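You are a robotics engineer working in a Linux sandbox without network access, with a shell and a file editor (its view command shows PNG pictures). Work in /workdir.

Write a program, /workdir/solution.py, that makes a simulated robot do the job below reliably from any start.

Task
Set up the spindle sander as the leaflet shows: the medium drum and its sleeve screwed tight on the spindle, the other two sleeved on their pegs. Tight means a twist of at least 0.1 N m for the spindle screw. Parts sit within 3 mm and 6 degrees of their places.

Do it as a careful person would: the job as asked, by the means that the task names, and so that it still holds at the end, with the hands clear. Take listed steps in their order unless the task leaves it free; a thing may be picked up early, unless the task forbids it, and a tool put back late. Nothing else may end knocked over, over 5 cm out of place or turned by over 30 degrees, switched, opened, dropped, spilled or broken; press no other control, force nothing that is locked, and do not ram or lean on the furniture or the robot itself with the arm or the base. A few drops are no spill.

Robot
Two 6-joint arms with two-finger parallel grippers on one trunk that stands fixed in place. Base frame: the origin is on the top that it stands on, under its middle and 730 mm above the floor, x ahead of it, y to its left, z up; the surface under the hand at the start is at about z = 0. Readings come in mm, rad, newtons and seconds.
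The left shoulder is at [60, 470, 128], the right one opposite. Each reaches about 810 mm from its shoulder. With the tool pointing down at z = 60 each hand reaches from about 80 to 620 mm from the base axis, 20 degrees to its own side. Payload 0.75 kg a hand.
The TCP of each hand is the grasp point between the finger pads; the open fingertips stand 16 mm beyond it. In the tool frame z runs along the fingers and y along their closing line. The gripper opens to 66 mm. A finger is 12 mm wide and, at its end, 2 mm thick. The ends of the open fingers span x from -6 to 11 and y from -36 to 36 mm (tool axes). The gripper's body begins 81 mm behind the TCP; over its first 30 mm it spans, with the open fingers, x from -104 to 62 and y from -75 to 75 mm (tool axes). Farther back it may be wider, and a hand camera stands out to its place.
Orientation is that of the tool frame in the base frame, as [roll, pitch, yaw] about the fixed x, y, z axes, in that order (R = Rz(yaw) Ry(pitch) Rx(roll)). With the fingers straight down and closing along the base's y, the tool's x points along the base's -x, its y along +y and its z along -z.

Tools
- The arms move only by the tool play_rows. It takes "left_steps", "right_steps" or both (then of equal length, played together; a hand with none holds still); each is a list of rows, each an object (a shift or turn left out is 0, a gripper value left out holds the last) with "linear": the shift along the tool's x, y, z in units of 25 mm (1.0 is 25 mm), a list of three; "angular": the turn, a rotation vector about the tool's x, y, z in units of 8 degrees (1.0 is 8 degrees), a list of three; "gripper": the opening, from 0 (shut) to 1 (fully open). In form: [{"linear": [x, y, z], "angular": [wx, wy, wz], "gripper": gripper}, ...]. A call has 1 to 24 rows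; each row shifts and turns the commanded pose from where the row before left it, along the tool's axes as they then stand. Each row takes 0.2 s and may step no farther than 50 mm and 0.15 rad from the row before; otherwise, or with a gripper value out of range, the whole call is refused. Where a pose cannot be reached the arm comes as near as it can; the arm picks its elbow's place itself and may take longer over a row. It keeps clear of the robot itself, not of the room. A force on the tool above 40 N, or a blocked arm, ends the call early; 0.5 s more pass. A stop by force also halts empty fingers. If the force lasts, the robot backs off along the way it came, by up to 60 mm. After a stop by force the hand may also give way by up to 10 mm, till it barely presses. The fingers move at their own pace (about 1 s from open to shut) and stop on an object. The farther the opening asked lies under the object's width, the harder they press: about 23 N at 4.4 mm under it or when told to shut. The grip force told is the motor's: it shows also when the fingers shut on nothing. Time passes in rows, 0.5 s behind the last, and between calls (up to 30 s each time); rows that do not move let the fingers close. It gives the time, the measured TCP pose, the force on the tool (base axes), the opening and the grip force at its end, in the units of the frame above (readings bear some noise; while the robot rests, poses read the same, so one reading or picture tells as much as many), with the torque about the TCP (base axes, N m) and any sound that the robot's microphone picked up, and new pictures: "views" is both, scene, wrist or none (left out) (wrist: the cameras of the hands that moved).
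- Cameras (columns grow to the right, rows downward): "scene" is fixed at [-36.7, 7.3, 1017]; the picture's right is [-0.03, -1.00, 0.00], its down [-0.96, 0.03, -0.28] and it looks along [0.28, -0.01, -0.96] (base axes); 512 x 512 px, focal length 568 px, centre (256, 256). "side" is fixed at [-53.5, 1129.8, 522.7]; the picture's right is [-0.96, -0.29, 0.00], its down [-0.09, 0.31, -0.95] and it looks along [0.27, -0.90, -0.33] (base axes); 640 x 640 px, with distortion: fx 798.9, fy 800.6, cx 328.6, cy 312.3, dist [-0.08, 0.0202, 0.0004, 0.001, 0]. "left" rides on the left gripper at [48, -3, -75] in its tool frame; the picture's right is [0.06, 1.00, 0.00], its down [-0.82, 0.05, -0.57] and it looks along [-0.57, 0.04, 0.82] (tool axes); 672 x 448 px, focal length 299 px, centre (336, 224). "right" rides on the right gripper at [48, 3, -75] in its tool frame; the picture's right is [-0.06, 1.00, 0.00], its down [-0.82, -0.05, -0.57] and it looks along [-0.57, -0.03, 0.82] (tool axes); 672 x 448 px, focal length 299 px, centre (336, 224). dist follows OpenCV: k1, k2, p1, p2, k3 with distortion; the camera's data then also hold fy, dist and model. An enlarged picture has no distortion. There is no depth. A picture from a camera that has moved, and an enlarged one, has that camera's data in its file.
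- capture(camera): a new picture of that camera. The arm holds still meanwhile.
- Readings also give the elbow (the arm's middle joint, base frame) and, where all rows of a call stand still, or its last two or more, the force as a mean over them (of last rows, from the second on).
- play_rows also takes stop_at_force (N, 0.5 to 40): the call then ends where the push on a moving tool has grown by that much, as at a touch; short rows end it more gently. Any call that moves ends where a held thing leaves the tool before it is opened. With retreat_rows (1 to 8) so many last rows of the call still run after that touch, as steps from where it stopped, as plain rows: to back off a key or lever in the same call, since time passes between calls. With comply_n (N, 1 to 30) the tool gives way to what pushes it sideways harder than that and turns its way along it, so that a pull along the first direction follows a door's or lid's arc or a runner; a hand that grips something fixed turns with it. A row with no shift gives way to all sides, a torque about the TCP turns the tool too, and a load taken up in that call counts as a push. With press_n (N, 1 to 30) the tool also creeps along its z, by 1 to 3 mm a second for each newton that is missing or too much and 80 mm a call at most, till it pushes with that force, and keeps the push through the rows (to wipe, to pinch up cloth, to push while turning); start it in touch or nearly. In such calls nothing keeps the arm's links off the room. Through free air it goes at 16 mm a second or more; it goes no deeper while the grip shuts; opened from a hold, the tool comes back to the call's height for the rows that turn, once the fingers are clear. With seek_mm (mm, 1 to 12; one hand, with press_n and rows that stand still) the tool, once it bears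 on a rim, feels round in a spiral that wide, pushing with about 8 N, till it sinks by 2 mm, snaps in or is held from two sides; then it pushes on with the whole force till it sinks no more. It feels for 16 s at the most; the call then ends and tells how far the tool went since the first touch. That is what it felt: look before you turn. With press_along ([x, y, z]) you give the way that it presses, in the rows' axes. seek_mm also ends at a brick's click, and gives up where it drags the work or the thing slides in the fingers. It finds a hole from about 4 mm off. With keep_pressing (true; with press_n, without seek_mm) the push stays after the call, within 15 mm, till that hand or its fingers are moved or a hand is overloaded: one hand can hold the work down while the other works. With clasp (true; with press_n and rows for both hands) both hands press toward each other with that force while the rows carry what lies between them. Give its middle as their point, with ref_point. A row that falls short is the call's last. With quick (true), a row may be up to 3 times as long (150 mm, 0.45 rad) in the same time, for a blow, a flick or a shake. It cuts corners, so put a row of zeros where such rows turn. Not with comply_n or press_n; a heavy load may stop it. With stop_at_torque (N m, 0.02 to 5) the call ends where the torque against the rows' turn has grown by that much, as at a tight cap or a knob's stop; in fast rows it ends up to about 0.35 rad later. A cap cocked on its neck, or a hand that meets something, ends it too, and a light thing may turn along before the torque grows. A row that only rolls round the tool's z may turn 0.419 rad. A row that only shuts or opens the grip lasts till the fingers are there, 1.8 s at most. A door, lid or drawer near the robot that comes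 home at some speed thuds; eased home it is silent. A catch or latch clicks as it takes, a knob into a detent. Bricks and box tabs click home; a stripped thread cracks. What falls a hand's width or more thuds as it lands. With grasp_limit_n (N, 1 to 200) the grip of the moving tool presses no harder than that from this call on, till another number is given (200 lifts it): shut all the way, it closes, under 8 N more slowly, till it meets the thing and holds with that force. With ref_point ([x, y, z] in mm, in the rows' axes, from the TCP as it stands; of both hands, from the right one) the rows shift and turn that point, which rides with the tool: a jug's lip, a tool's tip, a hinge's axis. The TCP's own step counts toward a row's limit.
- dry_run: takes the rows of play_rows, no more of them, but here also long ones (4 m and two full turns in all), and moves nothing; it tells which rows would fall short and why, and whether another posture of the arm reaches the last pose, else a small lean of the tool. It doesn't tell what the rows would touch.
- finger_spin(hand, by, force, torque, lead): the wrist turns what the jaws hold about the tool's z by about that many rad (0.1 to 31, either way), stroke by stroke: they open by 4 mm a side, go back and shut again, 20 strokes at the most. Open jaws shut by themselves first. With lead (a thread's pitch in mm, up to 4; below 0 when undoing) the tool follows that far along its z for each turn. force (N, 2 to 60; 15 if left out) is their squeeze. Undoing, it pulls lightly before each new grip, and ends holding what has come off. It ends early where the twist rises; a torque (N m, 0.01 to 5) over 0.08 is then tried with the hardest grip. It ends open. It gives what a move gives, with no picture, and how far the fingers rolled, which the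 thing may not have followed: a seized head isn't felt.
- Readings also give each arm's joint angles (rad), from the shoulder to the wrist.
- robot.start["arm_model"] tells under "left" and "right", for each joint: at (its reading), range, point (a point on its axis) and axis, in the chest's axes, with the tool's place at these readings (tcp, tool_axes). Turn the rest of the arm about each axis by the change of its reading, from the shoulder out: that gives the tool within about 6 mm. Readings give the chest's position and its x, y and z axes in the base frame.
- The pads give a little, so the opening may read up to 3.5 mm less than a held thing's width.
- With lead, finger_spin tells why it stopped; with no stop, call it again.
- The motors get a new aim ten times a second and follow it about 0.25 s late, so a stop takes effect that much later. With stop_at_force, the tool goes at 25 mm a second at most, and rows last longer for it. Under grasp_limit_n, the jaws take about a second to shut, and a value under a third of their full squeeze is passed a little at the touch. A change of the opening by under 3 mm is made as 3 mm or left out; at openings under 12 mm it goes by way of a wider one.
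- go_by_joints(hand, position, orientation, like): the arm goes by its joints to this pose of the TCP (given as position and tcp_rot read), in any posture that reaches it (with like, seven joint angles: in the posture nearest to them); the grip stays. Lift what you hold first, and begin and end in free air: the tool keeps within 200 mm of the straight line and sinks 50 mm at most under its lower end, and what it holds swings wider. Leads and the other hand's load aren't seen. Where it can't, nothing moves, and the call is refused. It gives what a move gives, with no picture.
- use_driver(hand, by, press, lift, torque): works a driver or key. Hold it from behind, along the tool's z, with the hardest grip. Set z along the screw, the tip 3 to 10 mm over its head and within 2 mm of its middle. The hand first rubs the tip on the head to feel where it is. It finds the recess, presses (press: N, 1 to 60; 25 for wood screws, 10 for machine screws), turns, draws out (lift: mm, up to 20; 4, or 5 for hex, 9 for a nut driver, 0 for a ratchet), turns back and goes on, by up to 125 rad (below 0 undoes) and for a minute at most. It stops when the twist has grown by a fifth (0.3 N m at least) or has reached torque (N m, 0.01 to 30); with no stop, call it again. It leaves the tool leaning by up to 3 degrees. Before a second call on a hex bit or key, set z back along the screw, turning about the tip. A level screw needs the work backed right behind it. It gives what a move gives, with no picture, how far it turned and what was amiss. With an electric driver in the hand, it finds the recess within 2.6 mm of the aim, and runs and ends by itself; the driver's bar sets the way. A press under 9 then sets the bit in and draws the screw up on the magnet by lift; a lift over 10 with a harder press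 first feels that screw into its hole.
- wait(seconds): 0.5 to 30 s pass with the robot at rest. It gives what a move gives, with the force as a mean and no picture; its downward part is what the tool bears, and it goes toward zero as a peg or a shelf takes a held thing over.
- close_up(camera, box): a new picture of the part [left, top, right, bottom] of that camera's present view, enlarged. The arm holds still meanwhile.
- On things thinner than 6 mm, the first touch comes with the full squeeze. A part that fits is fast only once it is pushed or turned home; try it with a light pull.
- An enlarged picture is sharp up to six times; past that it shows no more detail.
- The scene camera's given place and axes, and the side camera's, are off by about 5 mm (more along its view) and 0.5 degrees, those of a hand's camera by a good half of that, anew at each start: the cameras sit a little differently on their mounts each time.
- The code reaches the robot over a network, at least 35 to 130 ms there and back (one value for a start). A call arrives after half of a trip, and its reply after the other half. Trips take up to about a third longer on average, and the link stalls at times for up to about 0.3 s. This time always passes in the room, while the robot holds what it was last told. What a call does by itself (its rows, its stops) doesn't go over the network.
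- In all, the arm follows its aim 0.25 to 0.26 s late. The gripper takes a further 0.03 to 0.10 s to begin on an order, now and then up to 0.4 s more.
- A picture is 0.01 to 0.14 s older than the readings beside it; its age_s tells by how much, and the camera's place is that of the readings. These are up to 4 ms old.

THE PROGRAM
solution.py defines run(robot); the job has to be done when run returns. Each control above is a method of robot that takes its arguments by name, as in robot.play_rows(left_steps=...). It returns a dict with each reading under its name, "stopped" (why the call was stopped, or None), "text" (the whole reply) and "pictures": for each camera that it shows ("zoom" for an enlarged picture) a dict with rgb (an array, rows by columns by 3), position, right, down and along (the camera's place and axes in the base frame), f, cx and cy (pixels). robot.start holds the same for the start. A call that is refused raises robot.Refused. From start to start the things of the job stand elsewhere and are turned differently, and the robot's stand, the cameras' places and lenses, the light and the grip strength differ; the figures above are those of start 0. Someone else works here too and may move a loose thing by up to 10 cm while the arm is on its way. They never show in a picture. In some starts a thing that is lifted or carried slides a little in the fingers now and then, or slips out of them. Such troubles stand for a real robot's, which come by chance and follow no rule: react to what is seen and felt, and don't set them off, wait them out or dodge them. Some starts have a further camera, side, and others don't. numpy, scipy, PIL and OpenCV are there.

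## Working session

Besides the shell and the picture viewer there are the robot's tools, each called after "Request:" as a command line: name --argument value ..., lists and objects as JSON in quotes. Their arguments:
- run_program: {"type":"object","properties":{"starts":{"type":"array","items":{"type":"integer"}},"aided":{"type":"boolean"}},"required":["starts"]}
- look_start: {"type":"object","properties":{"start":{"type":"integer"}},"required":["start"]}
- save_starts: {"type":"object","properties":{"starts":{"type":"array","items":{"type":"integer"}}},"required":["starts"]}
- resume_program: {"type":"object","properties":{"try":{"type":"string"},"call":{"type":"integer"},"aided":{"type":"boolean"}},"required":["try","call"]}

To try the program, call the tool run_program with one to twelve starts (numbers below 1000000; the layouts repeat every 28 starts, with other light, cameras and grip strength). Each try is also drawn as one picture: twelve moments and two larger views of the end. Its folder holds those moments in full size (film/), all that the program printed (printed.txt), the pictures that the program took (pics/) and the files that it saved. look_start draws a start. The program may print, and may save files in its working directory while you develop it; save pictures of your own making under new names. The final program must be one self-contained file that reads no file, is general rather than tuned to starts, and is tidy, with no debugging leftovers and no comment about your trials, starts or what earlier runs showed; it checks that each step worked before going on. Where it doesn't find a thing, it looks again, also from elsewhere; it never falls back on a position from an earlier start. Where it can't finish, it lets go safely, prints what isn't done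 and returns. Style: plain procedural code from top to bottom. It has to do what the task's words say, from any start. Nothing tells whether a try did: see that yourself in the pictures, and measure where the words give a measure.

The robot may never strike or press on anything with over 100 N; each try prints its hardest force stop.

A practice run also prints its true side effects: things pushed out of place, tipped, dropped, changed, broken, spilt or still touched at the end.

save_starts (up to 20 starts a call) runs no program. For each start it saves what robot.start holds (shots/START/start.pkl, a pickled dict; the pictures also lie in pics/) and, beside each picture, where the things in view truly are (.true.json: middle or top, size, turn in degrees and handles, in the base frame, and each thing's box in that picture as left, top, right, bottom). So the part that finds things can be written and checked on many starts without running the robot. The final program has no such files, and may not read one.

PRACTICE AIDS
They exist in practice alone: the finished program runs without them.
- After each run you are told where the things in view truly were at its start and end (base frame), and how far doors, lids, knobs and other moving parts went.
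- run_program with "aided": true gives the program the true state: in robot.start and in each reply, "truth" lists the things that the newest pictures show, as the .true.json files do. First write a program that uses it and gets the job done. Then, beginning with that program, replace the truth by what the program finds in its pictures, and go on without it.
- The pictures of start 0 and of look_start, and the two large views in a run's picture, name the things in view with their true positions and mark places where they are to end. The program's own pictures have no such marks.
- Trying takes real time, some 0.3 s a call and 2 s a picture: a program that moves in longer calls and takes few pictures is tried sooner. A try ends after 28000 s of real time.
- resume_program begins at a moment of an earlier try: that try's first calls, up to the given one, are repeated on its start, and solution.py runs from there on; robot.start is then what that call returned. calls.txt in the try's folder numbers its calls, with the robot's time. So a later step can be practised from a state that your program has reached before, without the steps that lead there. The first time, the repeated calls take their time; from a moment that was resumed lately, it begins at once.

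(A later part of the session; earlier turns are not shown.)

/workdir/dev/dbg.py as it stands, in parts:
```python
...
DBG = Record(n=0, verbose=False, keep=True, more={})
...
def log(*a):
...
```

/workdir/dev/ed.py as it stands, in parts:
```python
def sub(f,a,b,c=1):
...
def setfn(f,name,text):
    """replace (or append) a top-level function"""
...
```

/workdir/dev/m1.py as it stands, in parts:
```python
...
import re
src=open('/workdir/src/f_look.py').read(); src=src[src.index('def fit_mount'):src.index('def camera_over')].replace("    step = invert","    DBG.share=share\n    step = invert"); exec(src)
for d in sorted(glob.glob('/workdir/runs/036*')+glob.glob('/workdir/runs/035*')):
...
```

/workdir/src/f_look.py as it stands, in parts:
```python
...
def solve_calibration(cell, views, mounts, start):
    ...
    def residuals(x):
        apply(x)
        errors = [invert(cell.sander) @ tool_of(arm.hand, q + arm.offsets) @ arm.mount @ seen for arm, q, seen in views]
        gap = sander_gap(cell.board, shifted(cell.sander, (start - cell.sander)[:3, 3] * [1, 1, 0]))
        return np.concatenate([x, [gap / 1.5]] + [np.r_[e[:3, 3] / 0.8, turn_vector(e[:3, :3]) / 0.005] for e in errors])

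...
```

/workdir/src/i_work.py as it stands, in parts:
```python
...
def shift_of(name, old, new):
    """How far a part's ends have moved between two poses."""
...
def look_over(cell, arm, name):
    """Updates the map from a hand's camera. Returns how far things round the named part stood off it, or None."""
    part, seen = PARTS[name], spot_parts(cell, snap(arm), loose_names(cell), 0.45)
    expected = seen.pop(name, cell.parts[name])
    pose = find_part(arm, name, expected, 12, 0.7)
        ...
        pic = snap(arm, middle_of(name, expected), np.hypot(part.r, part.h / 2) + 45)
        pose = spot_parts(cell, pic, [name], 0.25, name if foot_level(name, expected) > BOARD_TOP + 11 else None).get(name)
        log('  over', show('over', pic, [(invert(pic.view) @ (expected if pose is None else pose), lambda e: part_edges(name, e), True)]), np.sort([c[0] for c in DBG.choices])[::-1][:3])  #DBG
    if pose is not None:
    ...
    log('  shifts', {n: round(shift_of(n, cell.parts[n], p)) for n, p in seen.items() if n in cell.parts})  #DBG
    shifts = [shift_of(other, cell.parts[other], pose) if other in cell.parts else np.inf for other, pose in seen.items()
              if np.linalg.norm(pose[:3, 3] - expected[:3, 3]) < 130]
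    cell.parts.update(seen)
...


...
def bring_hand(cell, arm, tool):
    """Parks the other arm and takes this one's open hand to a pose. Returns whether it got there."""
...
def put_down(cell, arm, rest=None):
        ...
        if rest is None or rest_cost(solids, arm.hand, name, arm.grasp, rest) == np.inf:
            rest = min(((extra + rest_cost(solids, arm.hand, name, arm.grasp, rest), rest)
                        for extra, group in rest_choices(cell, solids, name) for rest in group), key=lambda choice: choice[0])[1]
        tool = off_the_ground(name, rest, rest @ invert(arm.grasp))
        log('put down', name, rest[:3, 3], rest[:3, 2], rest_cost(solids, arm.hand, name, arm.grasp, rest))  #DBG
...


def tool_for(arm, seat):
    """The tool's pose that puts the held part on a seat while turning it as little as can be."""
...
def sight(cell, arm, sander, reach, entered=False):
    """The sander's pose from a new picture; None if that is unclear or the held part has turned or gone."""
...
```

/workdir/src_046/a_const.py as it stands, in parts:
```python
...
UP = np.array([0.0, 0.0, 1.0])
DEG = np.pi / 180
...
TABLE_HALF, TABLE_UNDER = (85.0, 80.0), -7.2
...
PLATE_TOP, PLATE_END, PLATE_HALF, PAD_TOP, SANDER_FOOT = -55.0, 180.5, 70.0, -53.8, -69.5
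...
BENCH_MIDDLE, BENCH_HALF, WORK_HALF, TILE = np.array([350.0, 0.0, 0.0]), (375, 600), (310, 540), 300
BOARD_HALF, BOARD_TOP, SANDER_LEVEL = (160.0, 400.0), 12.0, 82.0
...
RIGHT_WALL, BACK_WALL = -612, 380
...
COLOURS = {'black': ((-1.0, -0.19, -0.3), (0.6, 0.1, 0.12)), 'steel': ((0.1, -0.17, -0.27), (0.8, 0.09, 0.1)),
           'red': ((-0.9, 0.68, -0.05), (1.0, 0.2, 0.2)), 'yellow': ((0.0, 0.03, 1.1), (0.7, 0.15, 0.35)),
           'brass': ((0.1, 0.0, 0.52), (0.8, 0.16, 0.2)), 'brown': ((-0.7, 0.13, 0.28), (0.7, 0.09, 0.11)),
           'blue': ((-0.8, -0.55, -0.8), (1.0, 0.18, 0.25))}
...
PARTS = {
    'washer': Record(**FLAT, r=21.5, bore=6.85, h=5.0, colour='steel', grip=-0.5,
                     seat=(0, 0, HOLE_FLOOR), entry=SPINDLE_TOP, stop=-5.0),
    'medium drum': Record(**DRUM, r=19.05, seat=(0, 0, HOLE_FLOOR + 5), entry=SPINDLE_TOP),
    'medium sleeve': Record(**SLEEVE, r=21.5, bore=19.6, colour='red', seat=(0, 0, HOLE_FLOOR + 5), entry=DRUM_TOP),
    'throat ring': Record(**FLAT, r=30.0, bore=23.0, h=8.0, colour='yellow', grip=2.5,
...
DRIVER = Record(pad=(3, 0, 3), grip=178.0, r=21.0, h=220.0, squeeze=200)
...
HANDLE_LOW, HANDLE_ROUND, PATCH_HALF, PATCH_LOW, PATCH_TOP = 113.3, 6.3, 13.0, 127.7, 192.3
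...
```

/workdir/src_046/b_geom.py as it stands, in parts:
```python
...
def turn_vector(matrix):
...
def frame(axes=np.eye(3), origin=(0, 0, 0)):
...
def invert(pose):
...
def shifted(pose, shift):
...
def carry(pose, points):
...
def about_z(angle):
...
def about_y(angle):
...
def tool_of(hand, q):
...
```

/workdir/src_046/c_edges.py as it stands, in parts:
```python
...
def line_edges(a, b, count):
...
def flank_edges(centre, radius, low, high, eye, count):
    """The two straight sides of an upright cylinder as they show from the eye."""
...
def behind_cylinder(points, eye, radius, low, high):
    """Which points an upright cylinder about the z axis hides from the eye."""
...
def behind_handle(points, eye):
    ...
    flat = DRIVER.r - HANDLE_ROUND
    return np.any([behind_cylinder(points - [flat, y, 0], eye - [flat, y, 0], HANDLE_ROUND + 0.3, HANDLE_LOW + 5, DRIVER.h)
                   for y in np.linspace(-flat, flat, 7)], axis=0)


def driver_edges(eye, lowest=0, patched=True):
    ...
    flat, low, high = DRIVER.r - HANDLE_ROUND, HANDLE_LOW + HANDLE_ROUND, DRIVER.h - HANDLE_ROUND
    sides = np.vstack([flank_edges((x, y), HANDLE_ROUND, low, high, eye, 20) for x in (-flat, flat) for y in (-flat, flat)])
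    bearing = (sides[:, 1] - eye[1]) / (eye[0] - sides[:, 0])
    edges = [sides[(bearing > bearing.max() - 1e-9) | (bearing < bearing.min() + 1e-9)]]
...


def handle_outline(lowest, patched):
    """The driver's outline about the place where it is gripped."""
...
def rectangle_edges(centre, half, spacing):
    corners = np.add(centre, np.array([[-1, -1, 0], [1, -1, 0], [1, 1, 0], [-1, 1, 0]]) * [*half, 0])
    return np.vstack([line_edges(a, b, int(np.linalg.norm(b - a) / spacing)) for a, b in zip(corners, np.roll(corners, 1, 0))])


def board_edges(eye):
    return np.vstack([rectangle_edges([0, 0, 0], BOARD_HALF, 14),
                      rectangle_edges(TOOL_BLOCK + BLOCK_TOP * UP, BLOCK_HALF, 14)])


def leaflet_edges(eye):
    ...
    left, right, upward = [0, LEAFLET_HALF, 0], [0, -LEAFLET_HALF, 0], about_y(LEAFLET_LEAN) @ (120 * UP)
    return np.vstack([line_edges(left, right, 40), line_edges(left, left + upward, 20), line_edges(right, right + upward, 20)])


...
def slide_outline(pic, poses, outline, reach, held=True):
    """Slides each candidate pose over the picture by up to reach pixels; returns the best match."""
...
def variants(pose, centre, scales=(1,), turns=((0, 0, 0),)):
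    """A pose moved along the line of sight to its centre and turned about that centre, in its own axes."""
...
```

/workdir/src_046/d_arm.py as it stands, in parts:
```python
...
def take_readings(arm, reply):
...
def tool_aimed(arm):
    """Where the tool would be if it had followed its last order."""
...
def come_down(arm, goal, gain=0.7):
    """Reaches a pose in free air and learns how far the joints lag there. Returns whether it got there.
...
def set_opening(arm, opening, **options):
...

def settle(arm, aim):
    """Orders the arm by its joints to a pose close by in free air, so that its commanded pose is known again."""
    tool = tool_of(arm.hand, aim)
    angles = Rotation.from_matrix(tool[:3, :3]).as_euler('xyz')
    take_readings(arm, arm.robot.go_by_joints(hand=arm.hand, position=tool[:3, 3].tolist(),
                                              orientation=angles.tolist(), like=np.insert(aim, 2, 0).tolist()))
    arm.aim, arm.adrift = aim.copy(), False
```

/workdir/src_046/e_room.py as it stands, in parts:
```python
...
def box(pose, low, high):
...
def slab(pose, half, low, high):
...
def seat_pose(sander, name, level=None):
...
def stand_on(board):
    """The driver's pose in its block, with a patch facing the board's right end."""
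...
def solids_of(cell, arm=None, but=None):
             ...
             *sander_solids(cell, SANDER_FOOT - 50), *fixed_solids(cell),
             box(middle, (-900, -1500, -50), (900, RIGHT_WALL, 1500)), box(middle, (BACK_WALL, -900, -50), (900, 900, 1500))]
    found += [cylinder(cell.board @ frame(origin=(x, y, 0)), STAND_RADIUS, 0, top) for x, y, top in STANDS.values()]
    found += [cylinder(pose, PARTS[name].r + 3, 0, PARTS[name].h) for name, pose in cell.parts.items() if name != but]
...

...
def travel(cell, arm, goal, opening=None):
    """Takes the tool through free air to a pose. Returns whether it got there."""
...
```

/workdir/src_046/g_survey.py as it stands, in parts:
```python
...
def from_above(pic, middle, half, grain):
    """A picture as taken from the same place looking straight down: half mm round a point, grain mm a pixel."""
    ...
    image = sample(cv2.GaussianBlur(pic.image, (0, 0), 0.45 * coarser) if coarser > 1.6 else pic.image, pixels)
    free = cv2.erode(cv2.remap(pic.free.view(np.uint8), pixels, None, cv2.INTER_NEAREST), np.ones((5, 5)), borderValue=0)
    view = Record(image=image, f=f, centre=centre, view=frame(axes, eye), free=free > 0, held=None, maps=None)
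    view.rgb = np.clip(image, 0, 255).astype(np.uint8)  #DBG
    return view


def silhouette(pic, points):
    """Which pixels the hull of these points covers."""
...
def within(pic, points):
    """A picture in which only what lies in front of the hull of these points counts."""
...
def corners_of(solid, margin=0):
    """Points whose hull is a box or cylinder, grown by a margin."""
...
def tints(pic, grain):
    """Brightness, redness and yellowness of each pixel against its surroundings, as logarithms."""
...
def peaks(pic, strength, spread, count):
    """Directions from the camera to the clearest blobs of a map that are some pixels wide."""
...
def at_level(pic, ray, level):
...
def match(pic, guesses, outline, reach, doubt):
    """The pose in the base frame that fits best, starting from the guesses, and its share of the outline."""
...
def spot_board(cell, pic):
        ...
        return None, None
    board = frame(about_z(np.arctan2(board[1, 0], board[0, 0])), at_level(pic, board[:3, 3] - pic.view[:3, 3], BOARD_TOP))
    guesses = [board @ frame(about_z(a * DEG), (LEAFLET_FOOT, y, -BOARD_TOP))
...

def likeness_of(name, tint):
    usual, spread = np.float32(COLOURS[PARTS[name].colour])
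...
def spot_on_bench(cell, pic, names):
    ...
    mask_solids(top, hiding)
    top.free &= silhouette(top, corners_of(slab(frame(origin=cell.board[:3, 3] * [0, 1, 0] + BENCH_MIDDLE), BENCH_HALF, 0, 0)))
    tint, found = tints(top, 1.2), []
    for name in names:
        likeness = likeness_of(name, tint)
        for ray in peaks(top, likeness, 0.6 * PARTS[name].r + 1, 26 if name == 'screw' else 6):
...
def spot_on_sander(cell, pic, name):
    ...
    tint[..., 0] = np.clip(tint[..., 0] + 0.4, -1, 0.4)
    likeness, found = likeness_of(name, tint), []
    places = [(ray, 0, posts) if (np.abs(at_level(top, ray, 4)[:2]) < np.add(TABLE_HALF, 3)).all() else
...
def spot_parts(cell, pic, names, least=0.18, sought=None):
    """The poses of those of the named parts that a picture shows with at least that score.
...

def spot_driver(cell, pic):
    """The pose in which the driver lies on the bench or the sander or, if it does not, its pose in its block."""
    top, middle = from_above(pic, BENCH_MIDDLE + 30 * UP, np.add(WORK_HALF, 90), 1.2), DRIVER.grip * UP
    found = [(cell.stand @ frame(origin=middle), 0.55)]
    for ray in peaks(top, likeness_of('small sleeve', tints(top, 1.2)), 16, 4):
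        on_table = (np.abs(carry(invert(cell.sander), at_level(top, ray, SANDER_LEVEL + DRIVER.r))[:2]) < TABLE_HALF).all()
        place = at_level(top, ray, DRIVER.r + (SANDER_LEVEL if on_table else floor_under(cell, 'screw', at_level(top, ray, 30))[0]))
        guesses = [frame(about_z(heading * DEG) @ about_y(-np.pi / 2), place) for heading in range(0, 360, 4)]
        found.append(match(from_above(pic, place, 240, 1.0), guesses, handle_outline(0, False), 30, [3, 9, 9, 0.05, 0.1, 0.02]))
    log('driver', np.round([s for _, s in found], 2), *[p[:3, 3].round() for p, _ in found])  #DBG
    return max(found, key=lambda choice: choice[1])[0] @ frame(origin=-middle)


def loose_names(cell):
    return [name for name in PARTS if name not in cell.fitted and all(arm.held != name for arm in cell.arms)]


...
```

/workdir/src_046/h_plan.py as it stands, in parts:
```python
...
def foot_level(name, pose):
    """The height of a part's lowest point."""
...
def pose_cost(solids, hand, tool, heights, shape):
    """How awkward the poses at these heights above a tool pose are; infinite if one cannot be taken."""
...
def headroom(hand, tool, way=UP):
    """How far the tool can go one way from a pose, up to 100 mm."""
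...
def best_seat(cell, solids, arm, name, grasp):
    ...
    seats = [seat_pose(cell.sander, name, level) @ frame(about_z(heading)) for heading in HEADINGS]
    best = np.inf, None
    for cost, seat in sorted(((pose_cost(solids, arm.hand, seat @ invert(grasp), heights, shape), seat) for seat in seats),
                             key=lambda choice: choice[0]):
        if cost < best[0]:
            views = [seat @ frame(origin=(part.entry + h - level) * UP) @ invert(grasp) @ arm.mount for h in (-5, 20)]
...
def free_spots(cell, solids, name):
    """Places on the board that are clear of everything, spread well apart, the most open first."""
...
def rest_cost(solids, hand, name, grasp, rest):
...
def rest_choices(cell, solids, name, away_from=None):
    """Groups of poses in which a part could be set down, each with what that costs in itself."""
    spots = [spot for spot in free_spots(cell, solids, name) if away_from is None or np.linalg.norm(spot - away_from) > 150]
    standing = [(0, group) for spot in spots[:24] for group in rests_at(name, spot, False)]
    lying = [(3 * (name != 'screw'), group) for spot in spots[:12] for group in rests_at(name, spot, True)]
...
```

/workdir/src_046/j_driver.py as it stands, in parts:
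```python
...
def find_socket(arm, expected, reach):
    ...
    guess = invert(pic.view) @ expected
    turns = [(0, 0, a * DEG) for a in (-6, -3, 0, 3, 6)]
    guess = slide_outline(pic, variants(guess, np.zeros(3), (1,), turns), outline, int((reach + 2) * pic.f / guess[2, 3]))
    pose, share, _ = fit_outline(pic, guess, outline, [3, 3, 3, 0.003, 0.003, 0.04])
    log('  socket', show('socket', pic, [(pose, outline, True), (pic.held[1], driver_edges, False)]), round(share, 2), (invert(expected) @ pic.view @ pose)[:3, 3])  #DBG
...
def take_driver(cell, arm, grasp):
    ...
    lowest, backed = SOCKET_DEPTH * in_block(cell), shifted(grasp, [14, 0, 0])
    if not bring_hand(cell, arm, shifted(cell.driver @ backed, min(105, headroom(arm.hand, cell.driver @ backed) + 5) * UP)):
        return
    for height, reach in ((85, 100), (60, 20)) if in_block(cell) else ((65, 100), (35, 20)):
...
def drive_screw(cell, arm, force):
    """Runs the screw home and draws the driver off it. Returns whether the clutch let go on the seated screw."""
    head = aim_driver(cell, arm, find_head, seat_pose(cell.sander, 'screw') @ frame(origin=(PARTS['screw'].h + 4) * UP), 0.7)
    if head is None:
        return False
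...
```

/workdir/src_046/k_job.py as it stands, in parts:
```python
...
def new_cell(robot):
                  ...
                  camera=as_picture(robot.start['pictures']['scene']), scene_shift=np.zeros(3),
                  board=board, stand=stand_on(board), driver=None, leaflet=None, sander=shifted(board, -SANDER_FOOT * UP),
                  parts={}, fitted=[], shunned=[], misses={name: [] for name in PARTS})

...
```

```bash
cd /workdir && cat > /tmp/e.py <<'E'
exec(open('/workdir/dev/ed.py').read())
sub('src/c_edges.py','''    return np.any([behind_cylinder(points - [flat, y, 0], eye - [flat, y, 0], HANDLE_ROUND + 0.3, HANDLE_LOW + 5, DRIVER.h)
                   for y in np.linspace(-flat, flat, 7)], axis=0)''','''    return np.any([behind_cylinder(points - axis, eye - axis, HANDLE_ROUND + 0.3, HANDLE_LOW + 5, DRIVER.h)
                   for axis in np.linspace([flat, -flat, 0], [flat, flat, 0], 7)], axis=0)''')
sub('src/c_edges.py','''    sides = np.vstack([flank_edges((x, y), HANDLE_ROUND, low, high, eye, 20) for x in (-flat, flat) for y in (-flat, flat)])''',
'''    sides = np.vstack([flank_edges(axis, HANDLE_ROUND, low, high, eye, 20) for axis in product((-flat, flat), repeat=2)])''')
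sub('src/c_edges.py','''    sides = np.vstack([flank_edges(axis, HANDLE_ROUND, low, high, eye, 20) for axis in product((-flat, flat), repeat=2)])''',
'''    sides = np.vstack([flank_edges((x, y), HANDLE_ROUND, low, high, eye, 20)
                       for x in (-flat, flat) for y in (-flat, flat)])''')
sub('src/c_edges.py','''    return np.vstack([line_edges(a, b, int(np.linalg.norm(b - a) / spacing)) for a, b in zip(corners, np.roll(corners, 1, 0))])''',
'''    return np.vstack([line_edges(a, b, int(np.linalg.norm(b - a) / spacing))
                      for a, b in zip(corners, np.roll(corners, 1, 0))])''')
sub('src/c_edges.py','''    return np.vstack([line_edges(left, right, 40), line_edges(left, left + upward, 20), line_edges(right, right + upward, 20)])''',
'''    return np.vstack([line_edges(left, right, 40), *(line_edges(end, end + upward, 20) for end in (left, right))])''')
sub('src/c_edges.py','''def board_edges(eye):
''','''def board_edges(eye):
    """The borders of the board and of the tool block's top, which are the same from any eye above."""
''')
sub('src/e_room.py','''             box(middle, (-900, -1500, -50), (900, RIGHT_WALL, 1500)), box(middle, (BACK_WALL, -900, -50), (900, 900, 1500))]''',
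'''             box(middle, (-900, -1500, -50), (900, RIGHT_WALL, 1500)),
             box(middle, (BACK_WALL, -900, -50), (900, 900, 1500))]''')
sub('src/f_look.py','''        return np.concatenate([x, [gap / 1.5]] + [np.r_[e[:3, 3] / 0.8, turn_vector(e[:3, :3]) / 0.005] for e in errors])''',
'''        misses = [np.r_[error[:3, 3] / 0.8, turn_vector(error[:3, :3]) / 0.005] for error in errors]
        return np.concatenate([x, [gap / 1.5], *misses])''')
sub('src/g_survey.py','''    free = cv2.erode(cv2.remap(pic.free.view(np.uint8), pixels, None, cv2.INTER_NEAREST), np.ones((5, 5)), borderValue=0)
    view = Record(image=image, f=f, centre=centre, view=frame(axes, eye), free=free > 0, held=None, maps=None)
    view.rgb = np.clip(image, 0, 255).astype(np.uint8)  #DBG
    return view
''','''    free = cv2.remap(pic.free.view(np.uint8), pixels, None, cv2.INTER_NEAREST)
    free = cv2.erode(free, np.ones((5, 5)), borderValue=0) > 0
    return Record(image=image, f=f, centre=centre, view=frame(axes, eye), free=free, held=None, maps=None)
''')
sub('src/g_survey.py','''    board = frame(about_z(np.arctan2(board[1, 0], board[0, 0])), at_level(pic, board[:3, 3] - pic.view[:3, 3], BOARD_TOP))''',
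'''    middle = at_level(pic, board[:3, 3] - pic.view[:3, 3], BOARD_TOP)
    board = frame(about_z(np.arctan2(board[1, 0], board[0, 0])), middle)''')
sub('src/g_survey.py','''    top.free &= silhouette(top, corners_of(slab(frame(origin=cell.board[:3, 3] * [0, 1, 0] + BENCH_MIDDLE), BENCH_HALF, 0, 0)))''',
'''    bench = frame(origin=BENCH_MIDDLE + cell.board[:3, 3] * [0, 1, 0])
    top = within(top, corners_of(slab(bench, BENCH_HALF, 0, 0)))''')
setfn('src/g_survey.py','spot_driver','''
def spot_driver(cell, pic):
    """The pose in which the driver lies on the bench or the sander or, if it does not, its pose in its block."""
    top, middle = from_above(pic, BENCH_MIDDLE + 30 * UP, np.add(WORK_HALF, 90), 1.2), DRIVER.grip * UP
    found = [(cell.stand @ frame(origin=middle), 0.55)]
    for ray in peaks(top, likeness_of('blue', tints(top, 1.2)), 16, 4):
        place = at_level(top, ray, SANDER_LEVEL + DRIVER.r)
        if (np.abs(carry(invert(cell.sander), place)[:2]) > TABLE_HALF).any():
            on_board = (np.abs(carry(invert(cell.board), at_level(top, ray, 30))[:2]) < BOARD_HALF).all()
            place = at_level(top, ray, DRIVER.r + BOARD_TOP * on_board)
        guesses = [frame(about_z(heading * DEG) @ about_y(-np.pi / 2), place) for heading in range(0, 360, 4)]
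        near = from_above(pic, place, 240, 1.0)
        found.append(match(near, guesses, handle_outline(0, False), 30, [3, 9, 9, 0.05, 0.1, 0.02]))
    log('driver', np.round([s for _, s in found], 2), *[p[:3, 3].round() for p, _ in found])  #DBG
    return max(found, key=lambda choice: choice[1])[0] @ frame(origin=-middle)
''')
setfn('src/g_survey.py','likeness_of','''
def likeness_of(colour, tint):
    usual, spread = np.float32(COLOURS[colour])
    return np.exp(-0.5 * np.square((tint - usual) / spread).sum(2))
''')
sub('src/g_survey.py',"likeness = likeness_of(name, tint)","likeness = likeness_of(PARTS[name].colour, tint)")
sub('src/g_survey.py',"likeness, found = likeness_of(name, tint), []","likeness, found = likeness_of(part.colour, tint), []")
sub('src/h_plan.py','''    best = np.inf, None
    for cost, seat in sorted(((pose_cost(solids, arm.hand, seat @ invert(grasp), heights, shape), seat) for seat in seats),
                             key=lambda choice: choice[0]):
''','''    choices = [(pose_cost(solids, arm.hand, seat @ invert(grasp), heights, shape), seat) for seat in seats]
    best = np.inf, None
    for cost, seat in sorted(choices, key=lambda choice: choice[0]):
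''')
sub('src/h_plan.py','''    spots = [spot for spot in free_spots(cell, solids, name) if away_from is None or np.linalg.norm(spot - away_from) > 150]''',
'''    spots = [spot for spot in free_spots(cell, solids, name)
             if away_from is None or np.linalg.norm(spot - away_from) > 150]''')
sub('src/i_work.py','''        pose = spot_parts(cell, pic, [name], 0.25, name if foot_level(name, expected) > BOARD_TOP + 11 else None).get(name)
''','''        on_sander = foot_level(name, expected) > BOARD_TOP + 11
        pose = spot_parts(cell, pic, [name], 0.25, name if on_sander else None).get(name)
''')
sub('src/i_work.py','''    shifts = [shift_of(other, cell.parts[other], pose) if other in cell.parts else np.inf for other, pose in seen.items()
              if np.linalg.norm(pose[:3, 3] - expected[:3, 3]) < 130]''','''    shifts = [shift_of(other, cell.parts[other], pose) if other in cell.parts else np.inf
              for other, pose in seen.items() if np.linalg.norm(pose[:3, 3] - expected[:3, 3]) < 130]''')
sub('src/i_work.py','''            rest = min(((extra + rest_cost(solids, arm.hand, name, arm.grasp, rest), rest)
                        for extra, group in rest_choices(cell, solids, name) for rest in group), key=lambda choice: choice[0])[1]
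''','''            choices = [(extra + rest_cost(solids, arm.hand, name, arm.grasp, pose), pose)
                       for extra, group in rest_choices(cell, solids, name) for pose in group]
            rest = min(choices, key=lambda choice: choice[0])[1]
''')
sub('src/j_driver.py','''    turns = [(0, 0, a * DEG) for a in (-6, -3, 0, 3, 6)]
    guess = slide_outline(pic, variants(guess, np.zeros(3), (1,), turns), outline, int((reach + 2) * pic.f / guess[2, 3]))
''','''    starts = variants(guess, np.zeros(3), turns=[(0, 0, a * DEG) for a in (-6, -3, 0, 3, 6)])
    guess = slide_outline(pic, starts, outline, int((reach + 2) * pic.f / guess[2, 3]))
''')
sub('src/j_driver.py','''    if not bring_hand(cell, arm, shifted(cell.driver @ backed, min(105, headroom(arm.hand, cell.driver @ backed) + 5) * UP)):
''','''    if not bring_hand(cell, arm, shifted(cell.driver @ backed, (headroom(arm.hand, cell.driver @ backed) + 5) * UP)):
''')
sub('src/j_driver.py','''    head = aim_driver(cell, arm, find_head, seat_pose(cell.sander, 'screw') @ frame(origin=(PARTS['screw'].h + 4) * UP), 0.7)
''','''    expected = seat_pose(cell.sander, 'screw') @ frame(origin=(PARTS['screw'].h + 4) * UP)
    head = aim_driver(cell, arm, find_head, expected, 0.7)
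''')
sub('src/k_job.py','''                  board=board, stand=stand_on(board), driver=None, leaflet=None, sander=shifted(board, -SANDER_FOOT * UP),
                  parts={}, fitted=[], shunned=[], misses={name: [] for name in PARTS})''','''                  board=board, sander=shifted(board, -SANDER_FOOT * UP), stand=stand_on(board), driver=None,
                  leaflet=None, parts={}, fitted=[], shunned=[], misses={name: [] for name in PARTS})''')
setfn('src/d_arm.py','settle','''
def settle(arm, aim):
    """Orders the arm by its joints to a pose close by in free air, so that its commanded pose is known again."""
    tool = tool_of(arm.hand, aim)
    angles = Rotation.from_matrix(tool[:3, :3]).as_euler('xyz')
    try:
        take_readings(arm, arm.robot.go_by_joints(hand=arm.hand, position=tool[:3, 3].tolist(),
                                                  orientation=angles.tolist(), like=np.insert(aim, 2, 0).tolist()))
    except arm.robot.Refused:
        log('SETTLE REFUSED')  #DBG
        aim = arm.q
    arm.aim, arm.adrift = aim.copy(), False
''')
E
python3 /tmp/e.py && python3 build.py final && python3 dev/lint.py 2>/dev/null; grep -l refused runs/*/printed.txt | tail -3; grep -c "" /dev/null; grep -n "view.rgb\|\.rgb" src/*.py dev/dbg.py | cut -c1-120
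cat > dev/xd.py <<'E'
# practice harness: lets go of things at awkward places to exercise the recovery
import zlib
_enter, _aim = enter, aim_driver
DBG.dropped = set()
def rng_for(cell, name):
    return np.random.default_rng([int(abs(cell.board[0, 3]) * 10), zlib.crc32(name.encode()), SEED])
def enter(cell, arm, name):
    rng = rng_for(cell, name)
    if name in DBG.dropped or name not in DROP or rng.random() > DROP[name]:
        return _enter(cell, arm, name)
    DBG.dropped.add(name); part = PARTS[name]; a = rng.random() * 2 * np.pi
    far = rng.random() < FAR; d = rng.uniform(20, 62) if far else rng.uniform(1.5, 6)
    for h in (20, 9):
        come_down(arm, tool_for(arm, seat_pose(cell.sander, name, part.entry + h)), 1.0)
    s = sight(cell, arm, cell.sander, 24); s = cell.sander if s is None else s
    come_down(arm, tool_for(arm, shifted(seat_pose(s, name, part.entry + 4), d * np.array([np.cos(a), np.sin(a), 0]))), 0.8)
    log('DROP', name, round(d, 1), DBG.t); set_opening(arm, 66)
    return None
def aim_driver(cell, arm, find, target, leeway):
    rng = rng_for(cell, 'driver')
    if 'driver' in DBG.dropped or rng.random() > DROP.get('driver', 0):
        return _aim(cell, arm, find, target, leeway)
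    DBG.dropped.add('driver'); f = rng.uniform(0.1, 0.8)
    tool = tool_aimed(arm); tip = (tool @ arm.grasp)[:3, 3]
    travel(cell, arm, shifted(tool, f * (target[:3, 3] + 45 * UP - tip)))
    log('DROP driver', round(f, 2), DBG.t); set_opening(arm, 66)
    return None
E
cat > dev/res_drop.py <<'E'
RESUME=None
SEED=1; FAR=0.3
DROP={'throat ring':.35,'medium drum':.15,'medium sleeve':.2,'screw':.35,'driver':1,'large sleeve':.15,'small sleeve':.15}
E
python3 build.py dev/res_drop.py dev/xh.py dev/xd.py
```

```text
2276 lines
unused ['run']
board_edges unused {'eye'}
leaflet_edges unused {'eye'}
fit_mount unused {'eye'}
sink unused {'step'}
find_socket unused {'eye'}
press_driver unused {'spell'}
drive_screw unused {'step'}
run UNDEFINED {'refusal'}
0 debug traces
0
dev/dbg.py:4:    im = cv2.resize(np.clip(255 * (pic.rgb / 255.) ** 0.75, 0, 255).astype(np.uint8), None, fx=scale, fy=sc
dev/dbg.py:24:    pickle.dump(('bench', Record(f=pic.f, centre=pic.centre, view=pic.view, held=None, png=cv2.imencode('.
dev/dbg.py:32:        pickle.dump((tag, Record(f=pic.f, centre=pic.centre, view=pic.view, held=pic.held, png=cv2.imencod
2431 lines
```

Request:
run_program --starts '[151,152,153,154,157,160]'

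```text
start 151: the program ran to its end; ended at 879 s after 507 calls; force stops 0; side effects: none; picture: runs/047_start151/film.png
truly, at the start (base frame, mm): spindle sander middle [220.0, -119.0, 80.0], turned 21.0 degrees; bottom washer middle [350.0, 100.0, 23.0], turned -88.0 degrees; medium rubber drum middle [422.0, 264.0, 47.0], turned 47.0 degrees; medium sanding sleeve middle [434.0, -64.0, 47.0], turned 140.0 degrees; small rubber drum middle [281.0, -339.0, 47.0], turned 151.0 degrees; small sanding sleeve middle [170.0, -298.0, 47.0], turned 115.0 degrees; large rubber drum middle [430.0, -325.0, 47.0], turned -102.0 degrees; large sanding sleeve middle [346.0, -324.0, 47.0], turned 106.0 degrees; throat ring middle [342.0, 185.0, 26.0], turned -88.0 degrees; clamp disc middle [271.0, -398.0, 17.0], turned -81.0 degrees; spindle screw middle [298.0, 125.0, 16.0], turned -161.0 degrees; spindle sander board middle [322.0, -91.0, 12.0], turned -88.0 degrees; electric cross screwdriver middle [432.0, -427.0, 171.0], turned -88.0 degrees; way bar (green end pushed in: it drives in; red: o middle [428.0, -427.0, 120.0], slid to 5.0 (shut -5.0, open 5.0); spindle sander leaflet middle [620.0, -24.0, 133.0], turned -87.0 degrees; electric cross screwdriver shaft middle [433.0, -427.0, 67.0], turned to -0.0 degrees (shut 0.0, open 360.0)
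truly, at the end (base frame, mm): spindle sander middle [220.0, -120.0, 80.0], turned 21.0 degrees; bottom washer middle [175.0, -137.0, 74.0], turned -166.0 degrees; medium rubber drum middle [174.0, -136.0, 111.0], turned -121.0 degrees; medium sanding sleeve middle [175.0, -137.0, 111.0], turned -62.0 degrees; small rubber drum middle [282.0, -339.0, 47.0], turned 151.0 degrees; small sanding sleeve middle [170.0, -298.0, 47.0], turned 115.0 degrees; large rubber drum middle [430.0, -325.0, 47.0], turned -102.0 degrees; large sanding sleeve middle [374.0, -305.0, 40.0], turned -174.0 degrees; throat ring middle [176.0, -136.0, 75.0], turned -179.0 degrees; clamp disc middle [174.0, -136.0, 151.0], turned -63.0 degrees; spindle screw middle [174.0, -136.0, 153.0], turned 35.0 degrees; tool block middle [431.0, -427.0, 47.0], turned -88.0 degrees; electric cross screwdriver shaft middle [378.0, -312.0, 22.0], turned to -152.9 degrees (shut 0.0, open 360.0); way bar (green end pushed in: it drives in; red: o middle [378.0, -259.0, 31.0], slid to 5.0 (shut -5.0, open 5.0); electric cross screwdriver middle [368.0, -210.0, 39.0], turned 102.0 degrees
truly, parts that move: way bar (green end pushed in: it drives in; red: o slides from -5 (shut) to 5 (open) mm: 5 at the start, 5 to 5 on the way, 5 at the end; electric cross screwdriver shaft turns from 0 (shut) to 360 (open) degrees: -0 at the start, -152.9 to 0.6 on the way, -152.9 at the end
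Not done: tighten, large drum, small drum, large sleeve, small sleeve

start 152: the program ran to its end; ended at 583 s after 355 calls; force stops 0; side effects: none; picture: runs/047_start152/film.png
truly, at the start (base frame, mm): spindle sander middle [326.0, -31.0, 82.0], turned -90.0 degrees; bottom washer middle [402.0, 161.0, 23.0], turned -90.0 degrees; medium rubber drum middle [266.0, 170.0, 47.0], turned -112.0 degrees; medium sanding sleeve middle [476.0, 39.0, 47.0], turned 59.0 degrees; small rubber drum middle [397.0, -267.0, 47.0], turned -148.0 degrees; small sanding sleeve middle [307.0, -241.0, 47.0], turned 144.0 degrees; large rubber drum middle [253.0, -308.0, 47.0], turned -95.0 degrees; large sanding sleeve middle [483.0, -188.0, 47.0], turned -97.0 degrees; throat ring middle [398.0, 246.0, 26.0], turned -90.0 degrees; clamp disc middle [326.0, -333.0, 17.0], turned -66.0 degrees; spindle screw middle [340.0, 288.0, 16.0], turned -168.0 degrees; spindle sander board middle [366.0, -29.0, 12.0], turned -90.0 degrees; electric cross screwdriver middle [463.0, -369.0, 171.0], turned -90.0 degrees; way bar (green end pushed in: it drives in; red: o middle [458.0, -369.0, 120.0], slid to 5.0 (shut -5.0, open 5.0); electric cross screwdriver shaft middle [463.0, -370.0, 67.0], turned to -0.0 degrees (shut 0.0, open 360.0); spindle sander leaflet middle [662.0, -58.0, 133.0], turned -85.0 degrees
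truly, at the end (base frame, mm): spindle sander middle [326.0, -31.0, 82.0], turned -90.0 degrees; bottom washer middle [326.0, 17.0, 77.0], turned 168.0 degrees; medium rubber drum middle [326.0, 17.0, 114.0], turned -105.0 degrees; medium sanding sleeve middle [326.0, 17.0, 114.0], turned 62.0 degrees; small rubber drum middle [397.0, -267.0, 47.0], turned -148.0 degrees; small sanding sleeve middle [307.0, -241.0, 47.0], turned 144.0 degrees; large rubber drum middle [253.0, -308.0, 47.0], turned -95.0 degrees; large sanding sleeve middle [483.0, -188.0, 47.0], turned -97.0 degrees; throat ring middle [326.0, 17.0, 78.0], turned 58.0 degrees; clamp disc middle [326.0, 17.0, 154.0], turned -168.0 degrees; spindle screw middle [326.0, 16.0, 156.0], turned 43.0 degrees; tool block middle [460.0, -370.0, 47.0], turned -90.0 degrees
truly, parts that move: way bar (green end pushed in: it drives in; red: o slides from -5 (shut) to 5 (open) mm: 5 at the start, 5 to 5 on the way, 5 at the end; electric cross screwdriver shaft turns from 0 (shut) to 360 (open) degrees: -0 at the start, -0.5 to 0.1 on the way, -0.5 at the end
Not done: the screwdriver is not back in its block.
Not done: tighten, large drum, small drum, large sleeve, small sleeve

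start 153: the program ran to its end; ended at 1714 s after 693 calls; force stops 0; side effects: none; picture: runs/047_start153/film.png
truly, at the start (base frame, mm): spindle sander middle [216.0, -84.0, 80.0], turned 95.0 degrees; bottom washer middle [409.0, 149.0, 23.0], turned -94.0 degrees; medium rubber drum middle [531.0, 281.0, 47.0], turned -88.0 degrees; medium sanding sleeve middle [467.0, 77.0, 47.0], turned -137.0 degrees; small rubber drum middle [503.0, -2.0, 47.0], turned -168.0 degrees; small sanding sleeve middle [218.0, -285.0, 47.0], turned 50.0 degrees; large rubber drum middle [439.0, -139.0, 47.0], turned 11.0 degrees; large sanding sleeve middle [317.0, -342.0, 47.0], turned -2.0 degrees; throat ring middle [409.0, 234.0, 26.0], turned -94.0 degrees; clamp disc middle [360.0, -268.0, 17.0], turned -138.0 degrees; spindle screw middle [406.0, -53.0, 16.0], turned -135.0 degrees; electric cross screwdriver middle [439.0, -384.0, 171.0], turned -94.0 degrees; spindle sander board middle [362.0, -39.0, 12.0], turned -94.0 degrees; way bar (green end pushed in: it drives in; red: o middle [434.0, -384.0, 120.0], slid to 5.0 (shut -5.0, open 5.0); electric cross screwdriver shaft middle [440.0, -384.0, 67.0], turned to -0.0 degrees (shut 0.0, open 360.0); tool block middle [440.0, -384.0, 47.0], turned -94.0 degrees
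truly, at the end (base frame, mm): spindle sander middle [216.0, -84.0, 80.0], turned 95.0 degrees; bottom washer middle [220.0, -131.0, 75.0], turned 148.0 degrees; medium rubber drum middle [219.0, -131.0, 112.0], turned 116.0 degrees; medium sanding sleeve middle [218.0, -131.0, 112.0], turned 113.0 degrees; small rubber drum middle [503.0, -2.0, 47.0], turned -168.0 degrees; small sanding sleeve middle [218.0, -285.0, 47.0], turned 50.0 degrees; large rubber drum middle [439.0, -139.0, 47.0], turned 11.0 degrees; large sanding sleeve middle [317.0, -342.0, 47.0], turned -2.0 degrees; throat ring middle [220.0, -131.0, 76.0], turned -38.0 degrees; clamp disc middle [217.0, -131.0, 152.0], turned 19.0 degrees; spindle screw middle [240.0, -123.0, 139.0], turned 81.0 degrees; electric cross screwdriver middle [439.0, -383.0, 171.0], turned -93.0 degrees; way bar (green end pushed in: it drives in; red: o middle [434.0, -383.0, 120.0], slid to 5.0 (shut -5.0, open 5.0); electric cross screwdriver shaft middle [440.0, -384.0, 67.0], turned to -0.8 degrees (shut 0.0, open 360.0); tool block middle [440.0, -384.0, 47.0], turned -94.0 degrees
truly, parts that move: way bar (green end pushed in: it drives in; red: o slides from -5 (shut) to 5 (open) mm: 5 at the start, 5 to 5 on the way, 5 at the end; electric cross screwdriver shaft turns from 0 (shut) to 360 (open) degrees: -0 at the start, -0.8 to 0.2 on the way, -0.8 at the end
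Not done: screw, tighten, large drum, small drum, large sleeve, small sleeve

start 154: the program ran to its end; ended at 1106 s after 525 calls; force stops 0; side effects: none; picture: runs/047_start154/film.png
truly, at the start (base frame, mm): spindle sander middle [343.0, -83.0, 82.0], turned -90.0 degrees; bottom washer middle [420.0, 109.0, 23.0], turned -90.0 degrees; medium rubber drum middle [520.0, -66.0, 47.0], turned -16.0 degrees; medium sanding sleeve middle [504.0, 286.0, 47.0], turned 52.0 degrees; small rubber drum middle [348.0, -266.0, 47.0], turned -114.0 degrees; small sanding sleeve middle [265.0, -267.0, 47.0], turned -155.0 degrees; large rubber drum middle [305.0, -337.0, 47.0], turned 9.0 degrees; large sanding sleeve middle [450.0, -298.0, 47.0], turned 36.0 degrees; throat ring middle [415.0, 194.0, 26.0], turned -90.0 degrees; clamp disc middle [218.0, -149.0, 14.0], turned -115.0 degrees; spindle screw middle [333.0, 141.0, 16.0], turned -89.0 degrees; electric cross screwdriver middle [480.0, -421.0, 171.0], turned -90.0 degrees; way bar (green end pushed in: it drives in; red: o middle [475.0, -421.0, 120.0], slid to 5.0 (shut -5.0, open 5.0); spindle sander board middle [383.0, -81.0, 12.0], turned -90.0 degrees; electric cross screwdriver shaft middle [481.0, -422.0, 67.0], turned to -0.0 degrees (shut 0.0, open 360.0); tool block middle [481.0, -422.0, 47.0], turned -90.0 degrees
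truly, at the end (base frame, mm): spindle sander middle [343.0, -83.0, 82.0], turned -90.0 degrees; bottom washer middle [344.0, -36.0, 77.0], turned -57.0 degrees; medium rubber drum middle [344.0, -36.0, 114.0], turned -51.0 degrees; medium sanding sleeve middle [344.0, -36.0, 114.0], turned 45.0 degrees; small rubber drum middle [348.0, -266.0, 47.0], turned -114.0 degrees; small sanding sleeve middle [265.0, -267.0, 47.0], turned -155.0 degrees; large rubber drum middle [305.0, -337.0, 47.0], turned 9.0 degrees; large sanding sleeve middle [450.0, -298.0, 47.0], turned 36.0 degrees; throat ring middle [344.0, -36.0, 78.0], turned 76.0 degrees; clamp disc middle [344.0, -36.0, 154.0], turned 72.0 degrees; spindle screw middle [344.0, -128.0, 32.0], turned -45.0 degrees; electric cross screwdriver middle [480.0, -421.0, 171.0], turned -91.0 degrees; way bar (green end pushed in: it drives in; red: o middle [475.0, -421.0, 120.0], slid to 5.0 (shut -5.0, open 5.0); electric cross screwdriver shaft middle [481.0, -421.0, 67.0], turned to 0.4 degrees (shut 0.0, open 360.0); tool block middle [481.0, -422.0, 47.0], turned -90.0 degrees
truly, parts that move: way bar (green end pushed in: it drives in; red: o slides from -5 (shut) to 5 (open) mm: 5 at the start, 5 to 5 on the way, 5 at the end; electric cross screwdriver shaft turns from 0 (shut) to 360 (open) degrees: -0 at the start, -0.4 to 0.5 on the way, 0.4 at the end
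Not done: screw, tighten, large drum, small drum, large sleeve, small sleeve

start 157: the program ran to its end; ended at 522 s after 312 calls; force stops 0; side effects: none; picture: runs/047_start157/film.png
truly, at the start (base frame, mm): spindle sander middle [351.0, 30.0, 82.0], turned -90.0 degrees; bottom washer middle [426.0, 222.0, 23.0], turned -90.0 degrees; medium rubber drum middle [320.0, 326.0, 47.0], turned -138.0 degrees; medium sanding sleeve middle [516.0, 61.0, 47.0], turned -151.0 degrees; small rubber drum middle [184.0, -7.0, 13.0], turned -90.0 degrees; small sanding sleeve middle [399.0, -315.0, 47.0], turned 92.0 degrees; large rubber drum middle [421.0, -147.0, 47.0], turned 102.0 degrees; large sanding sleeve middle [312.0, -230.0, 47.0], turned -34.0 degrees; throat ring middle [421.0, 307.0, 26.0], turned -90.0 degrees; clamp disc middle [225.0, -142.0, 14.0], turned -79.0 degrees; spindle screw middle [490.0, 268.0, 16.0], turned 123.0 degrees; electric cross screwdriver middle [490.0, -307.0, 171.0], turned -90.0 degrees; way bar (green end pushed in: it drives in; red: o middle [485.0, -307.0, 120.0], slid to 5.0 (shut -5.0, open 5.0); electric cross screwdriver shaft middle [491.0, -308.0, 67.0], turned to -0.0 degrees (shut 0.0, open 360.0); tool block middle [491.0, -308.0, 47.0], turned -90.0 degrees; spindle sander board middle [391.0, 32.0, 12.0], turned -90.0 degrees
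truly, at the end (base frame, mm): spindle sander middle [351.0, 30.0, 82.0], turned -90.0 degrees; bottom washer middle [351.0, 78.0, 77.0], turned -41.0 degrees; medium rubber drum middle [351.0, 78.0, 114.0], turned 79.0 degrees; medium sanding sleeve middle [351.0, 78.0, 114.0], turned -157.0 degrees; small rubber drum middle [184.0, -7.0, 13.0], turned -90.0 degrees; small sanding sleeve middle [399.0, -315.0, 47.0], turned 92.0 degrees; large rubber drum middle [421.0, -147.0, 47.0], turned 102.0 degrees; large sanding sleeve middle [312.0, -230.0, 47.0], turned -34.0 degrees; throat ring middle [350.0, 77.0, 78.0], turned -78.0 degrees; clamp disc middle [351.0, 77.0, 154.0], turned -169.0 degrees; spindle screw middle [351.0, 77.0, 156.0], turned 36.0 degrees; tool block middle [488.0, -308.0, 47.0], turned -90.0 degrees
truly, parts that move: way bar (green end pushed in: it drives in; red: o slides from -5 (shut) to 5 (open) mm: 5 at the start, 5 to 5 on the way, 5 at the end; electric cross screwdriver shaft turns from 0 (shut) to 360 (open) degrees: -0 at the start, -0.9 to -0 on the way, -0.3 at the end
Not done: the screwdriver is not back in its block.
Not done: tighten, large drum, small drum, large sleeve, small sleeve

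start 160: the program ran to its end; ended at 1009 s after 560 calls; force stops 0; side effects: none; picture: runs/047_start160/film.png
truly, at the start (base frame, mm): spindle sander middle [389.0, 21.0, 82.0], turned -179.0 degrees; bottom washer middle [391.0, 175.0, 23.0], turned -89.0 degrees; medium rubber drum middle [510.0, 332.0, 47.0], turned -82.0 degrees; medium sanding sleeve middle [433.0, 333.0, 47.0], turned 14.0 degrees; small rubber drum middle [361.0, -320.0, 47.0], turned 139.0 degrees; small sanding sleeve middle [223.0, -254.0, 47.0], turned -83.0 degrees; large rubber drum middle [327.0, -106.0, 47.0], turned 102.0 degrees; large sanding sleeve middle [443.0, -226.0, 47.0], turned 34.0 degrees; throat ring middle [385.0, 260.0, 26.0], turned -89.0 degrees; clamp disc middle [218.0, -108.0, 17.0], turned 61.0 degrees; spindle screw middle [489.0, 175.0, 16.0], turned 26.0 degrees; spindle sander board middle [358.0, -15.0, 12.0], turned -89.0 degrees; electric cross screwdriver middle [461.0, -353.0, 171.0], turned -89.0 degrees; way bar (green end pushed in: it drives in; red: o middle [456.0, -353.0, 120.0], slid to 5.0 (shut -5.0, open 5.0); tool block middle [462.0, -354.0, 47.0], turned -89.0 degrees; spindle sander leaflet middle [650.0, -138.0, 133.0], turned -92.0 degrees
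truly, at the end (base frame, mm): spindle sander middle [389.0, 21.0, 82.0], turned -179.0 degrees; bottom washer middle [437.0, 22.0, 77.0], turned -23.0 degrees; medium rubber drum middle [437.0, 22.0, 114.0], turned 24.0 degrees; medium sanding sleeve middle [437.0, 23.0, 114.0], turned 125.0 degrees; small rubber drum middle [361.0, -320.0, 47.0], turned 139.0 degrees; small sanding sleeve middle [223.0, -254.0, 47.0], turned -83.0 degrees; large rubber drum middle [327.0, -106.0, 47.0], turned 102.0 degrees; large sanding sleeve middle [448.0, -233.0, 40.0], turned 105.0 degrees; throat ring middle [437.0, 22.0, 78.0], turned -60.0 degrees; clamp disc middle [437.0, 22.0, 154.0], turned 74.0 degrees; spindle screw middle [437.0, 22.0, 156.0], turned 36.0 degrees; tool block middle [459.0, -354.0, 47.0], turned -89.0 degrees
truly, parts that move: way bar (green end pushed in: it drives in; red: o slides from -5 (shut) to 5 (open) mm: 5 at the start, 5 to 5 on the way, 5 at the end; electric cross screwdriver shaft turns from 0 (shut) to 360 (open) degrees: -0 at the start, -0.5 to 0.1 on the way, -0.2 at the end
Not done: tighten, large drum, small drum, large sleeve, small sleeve
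```

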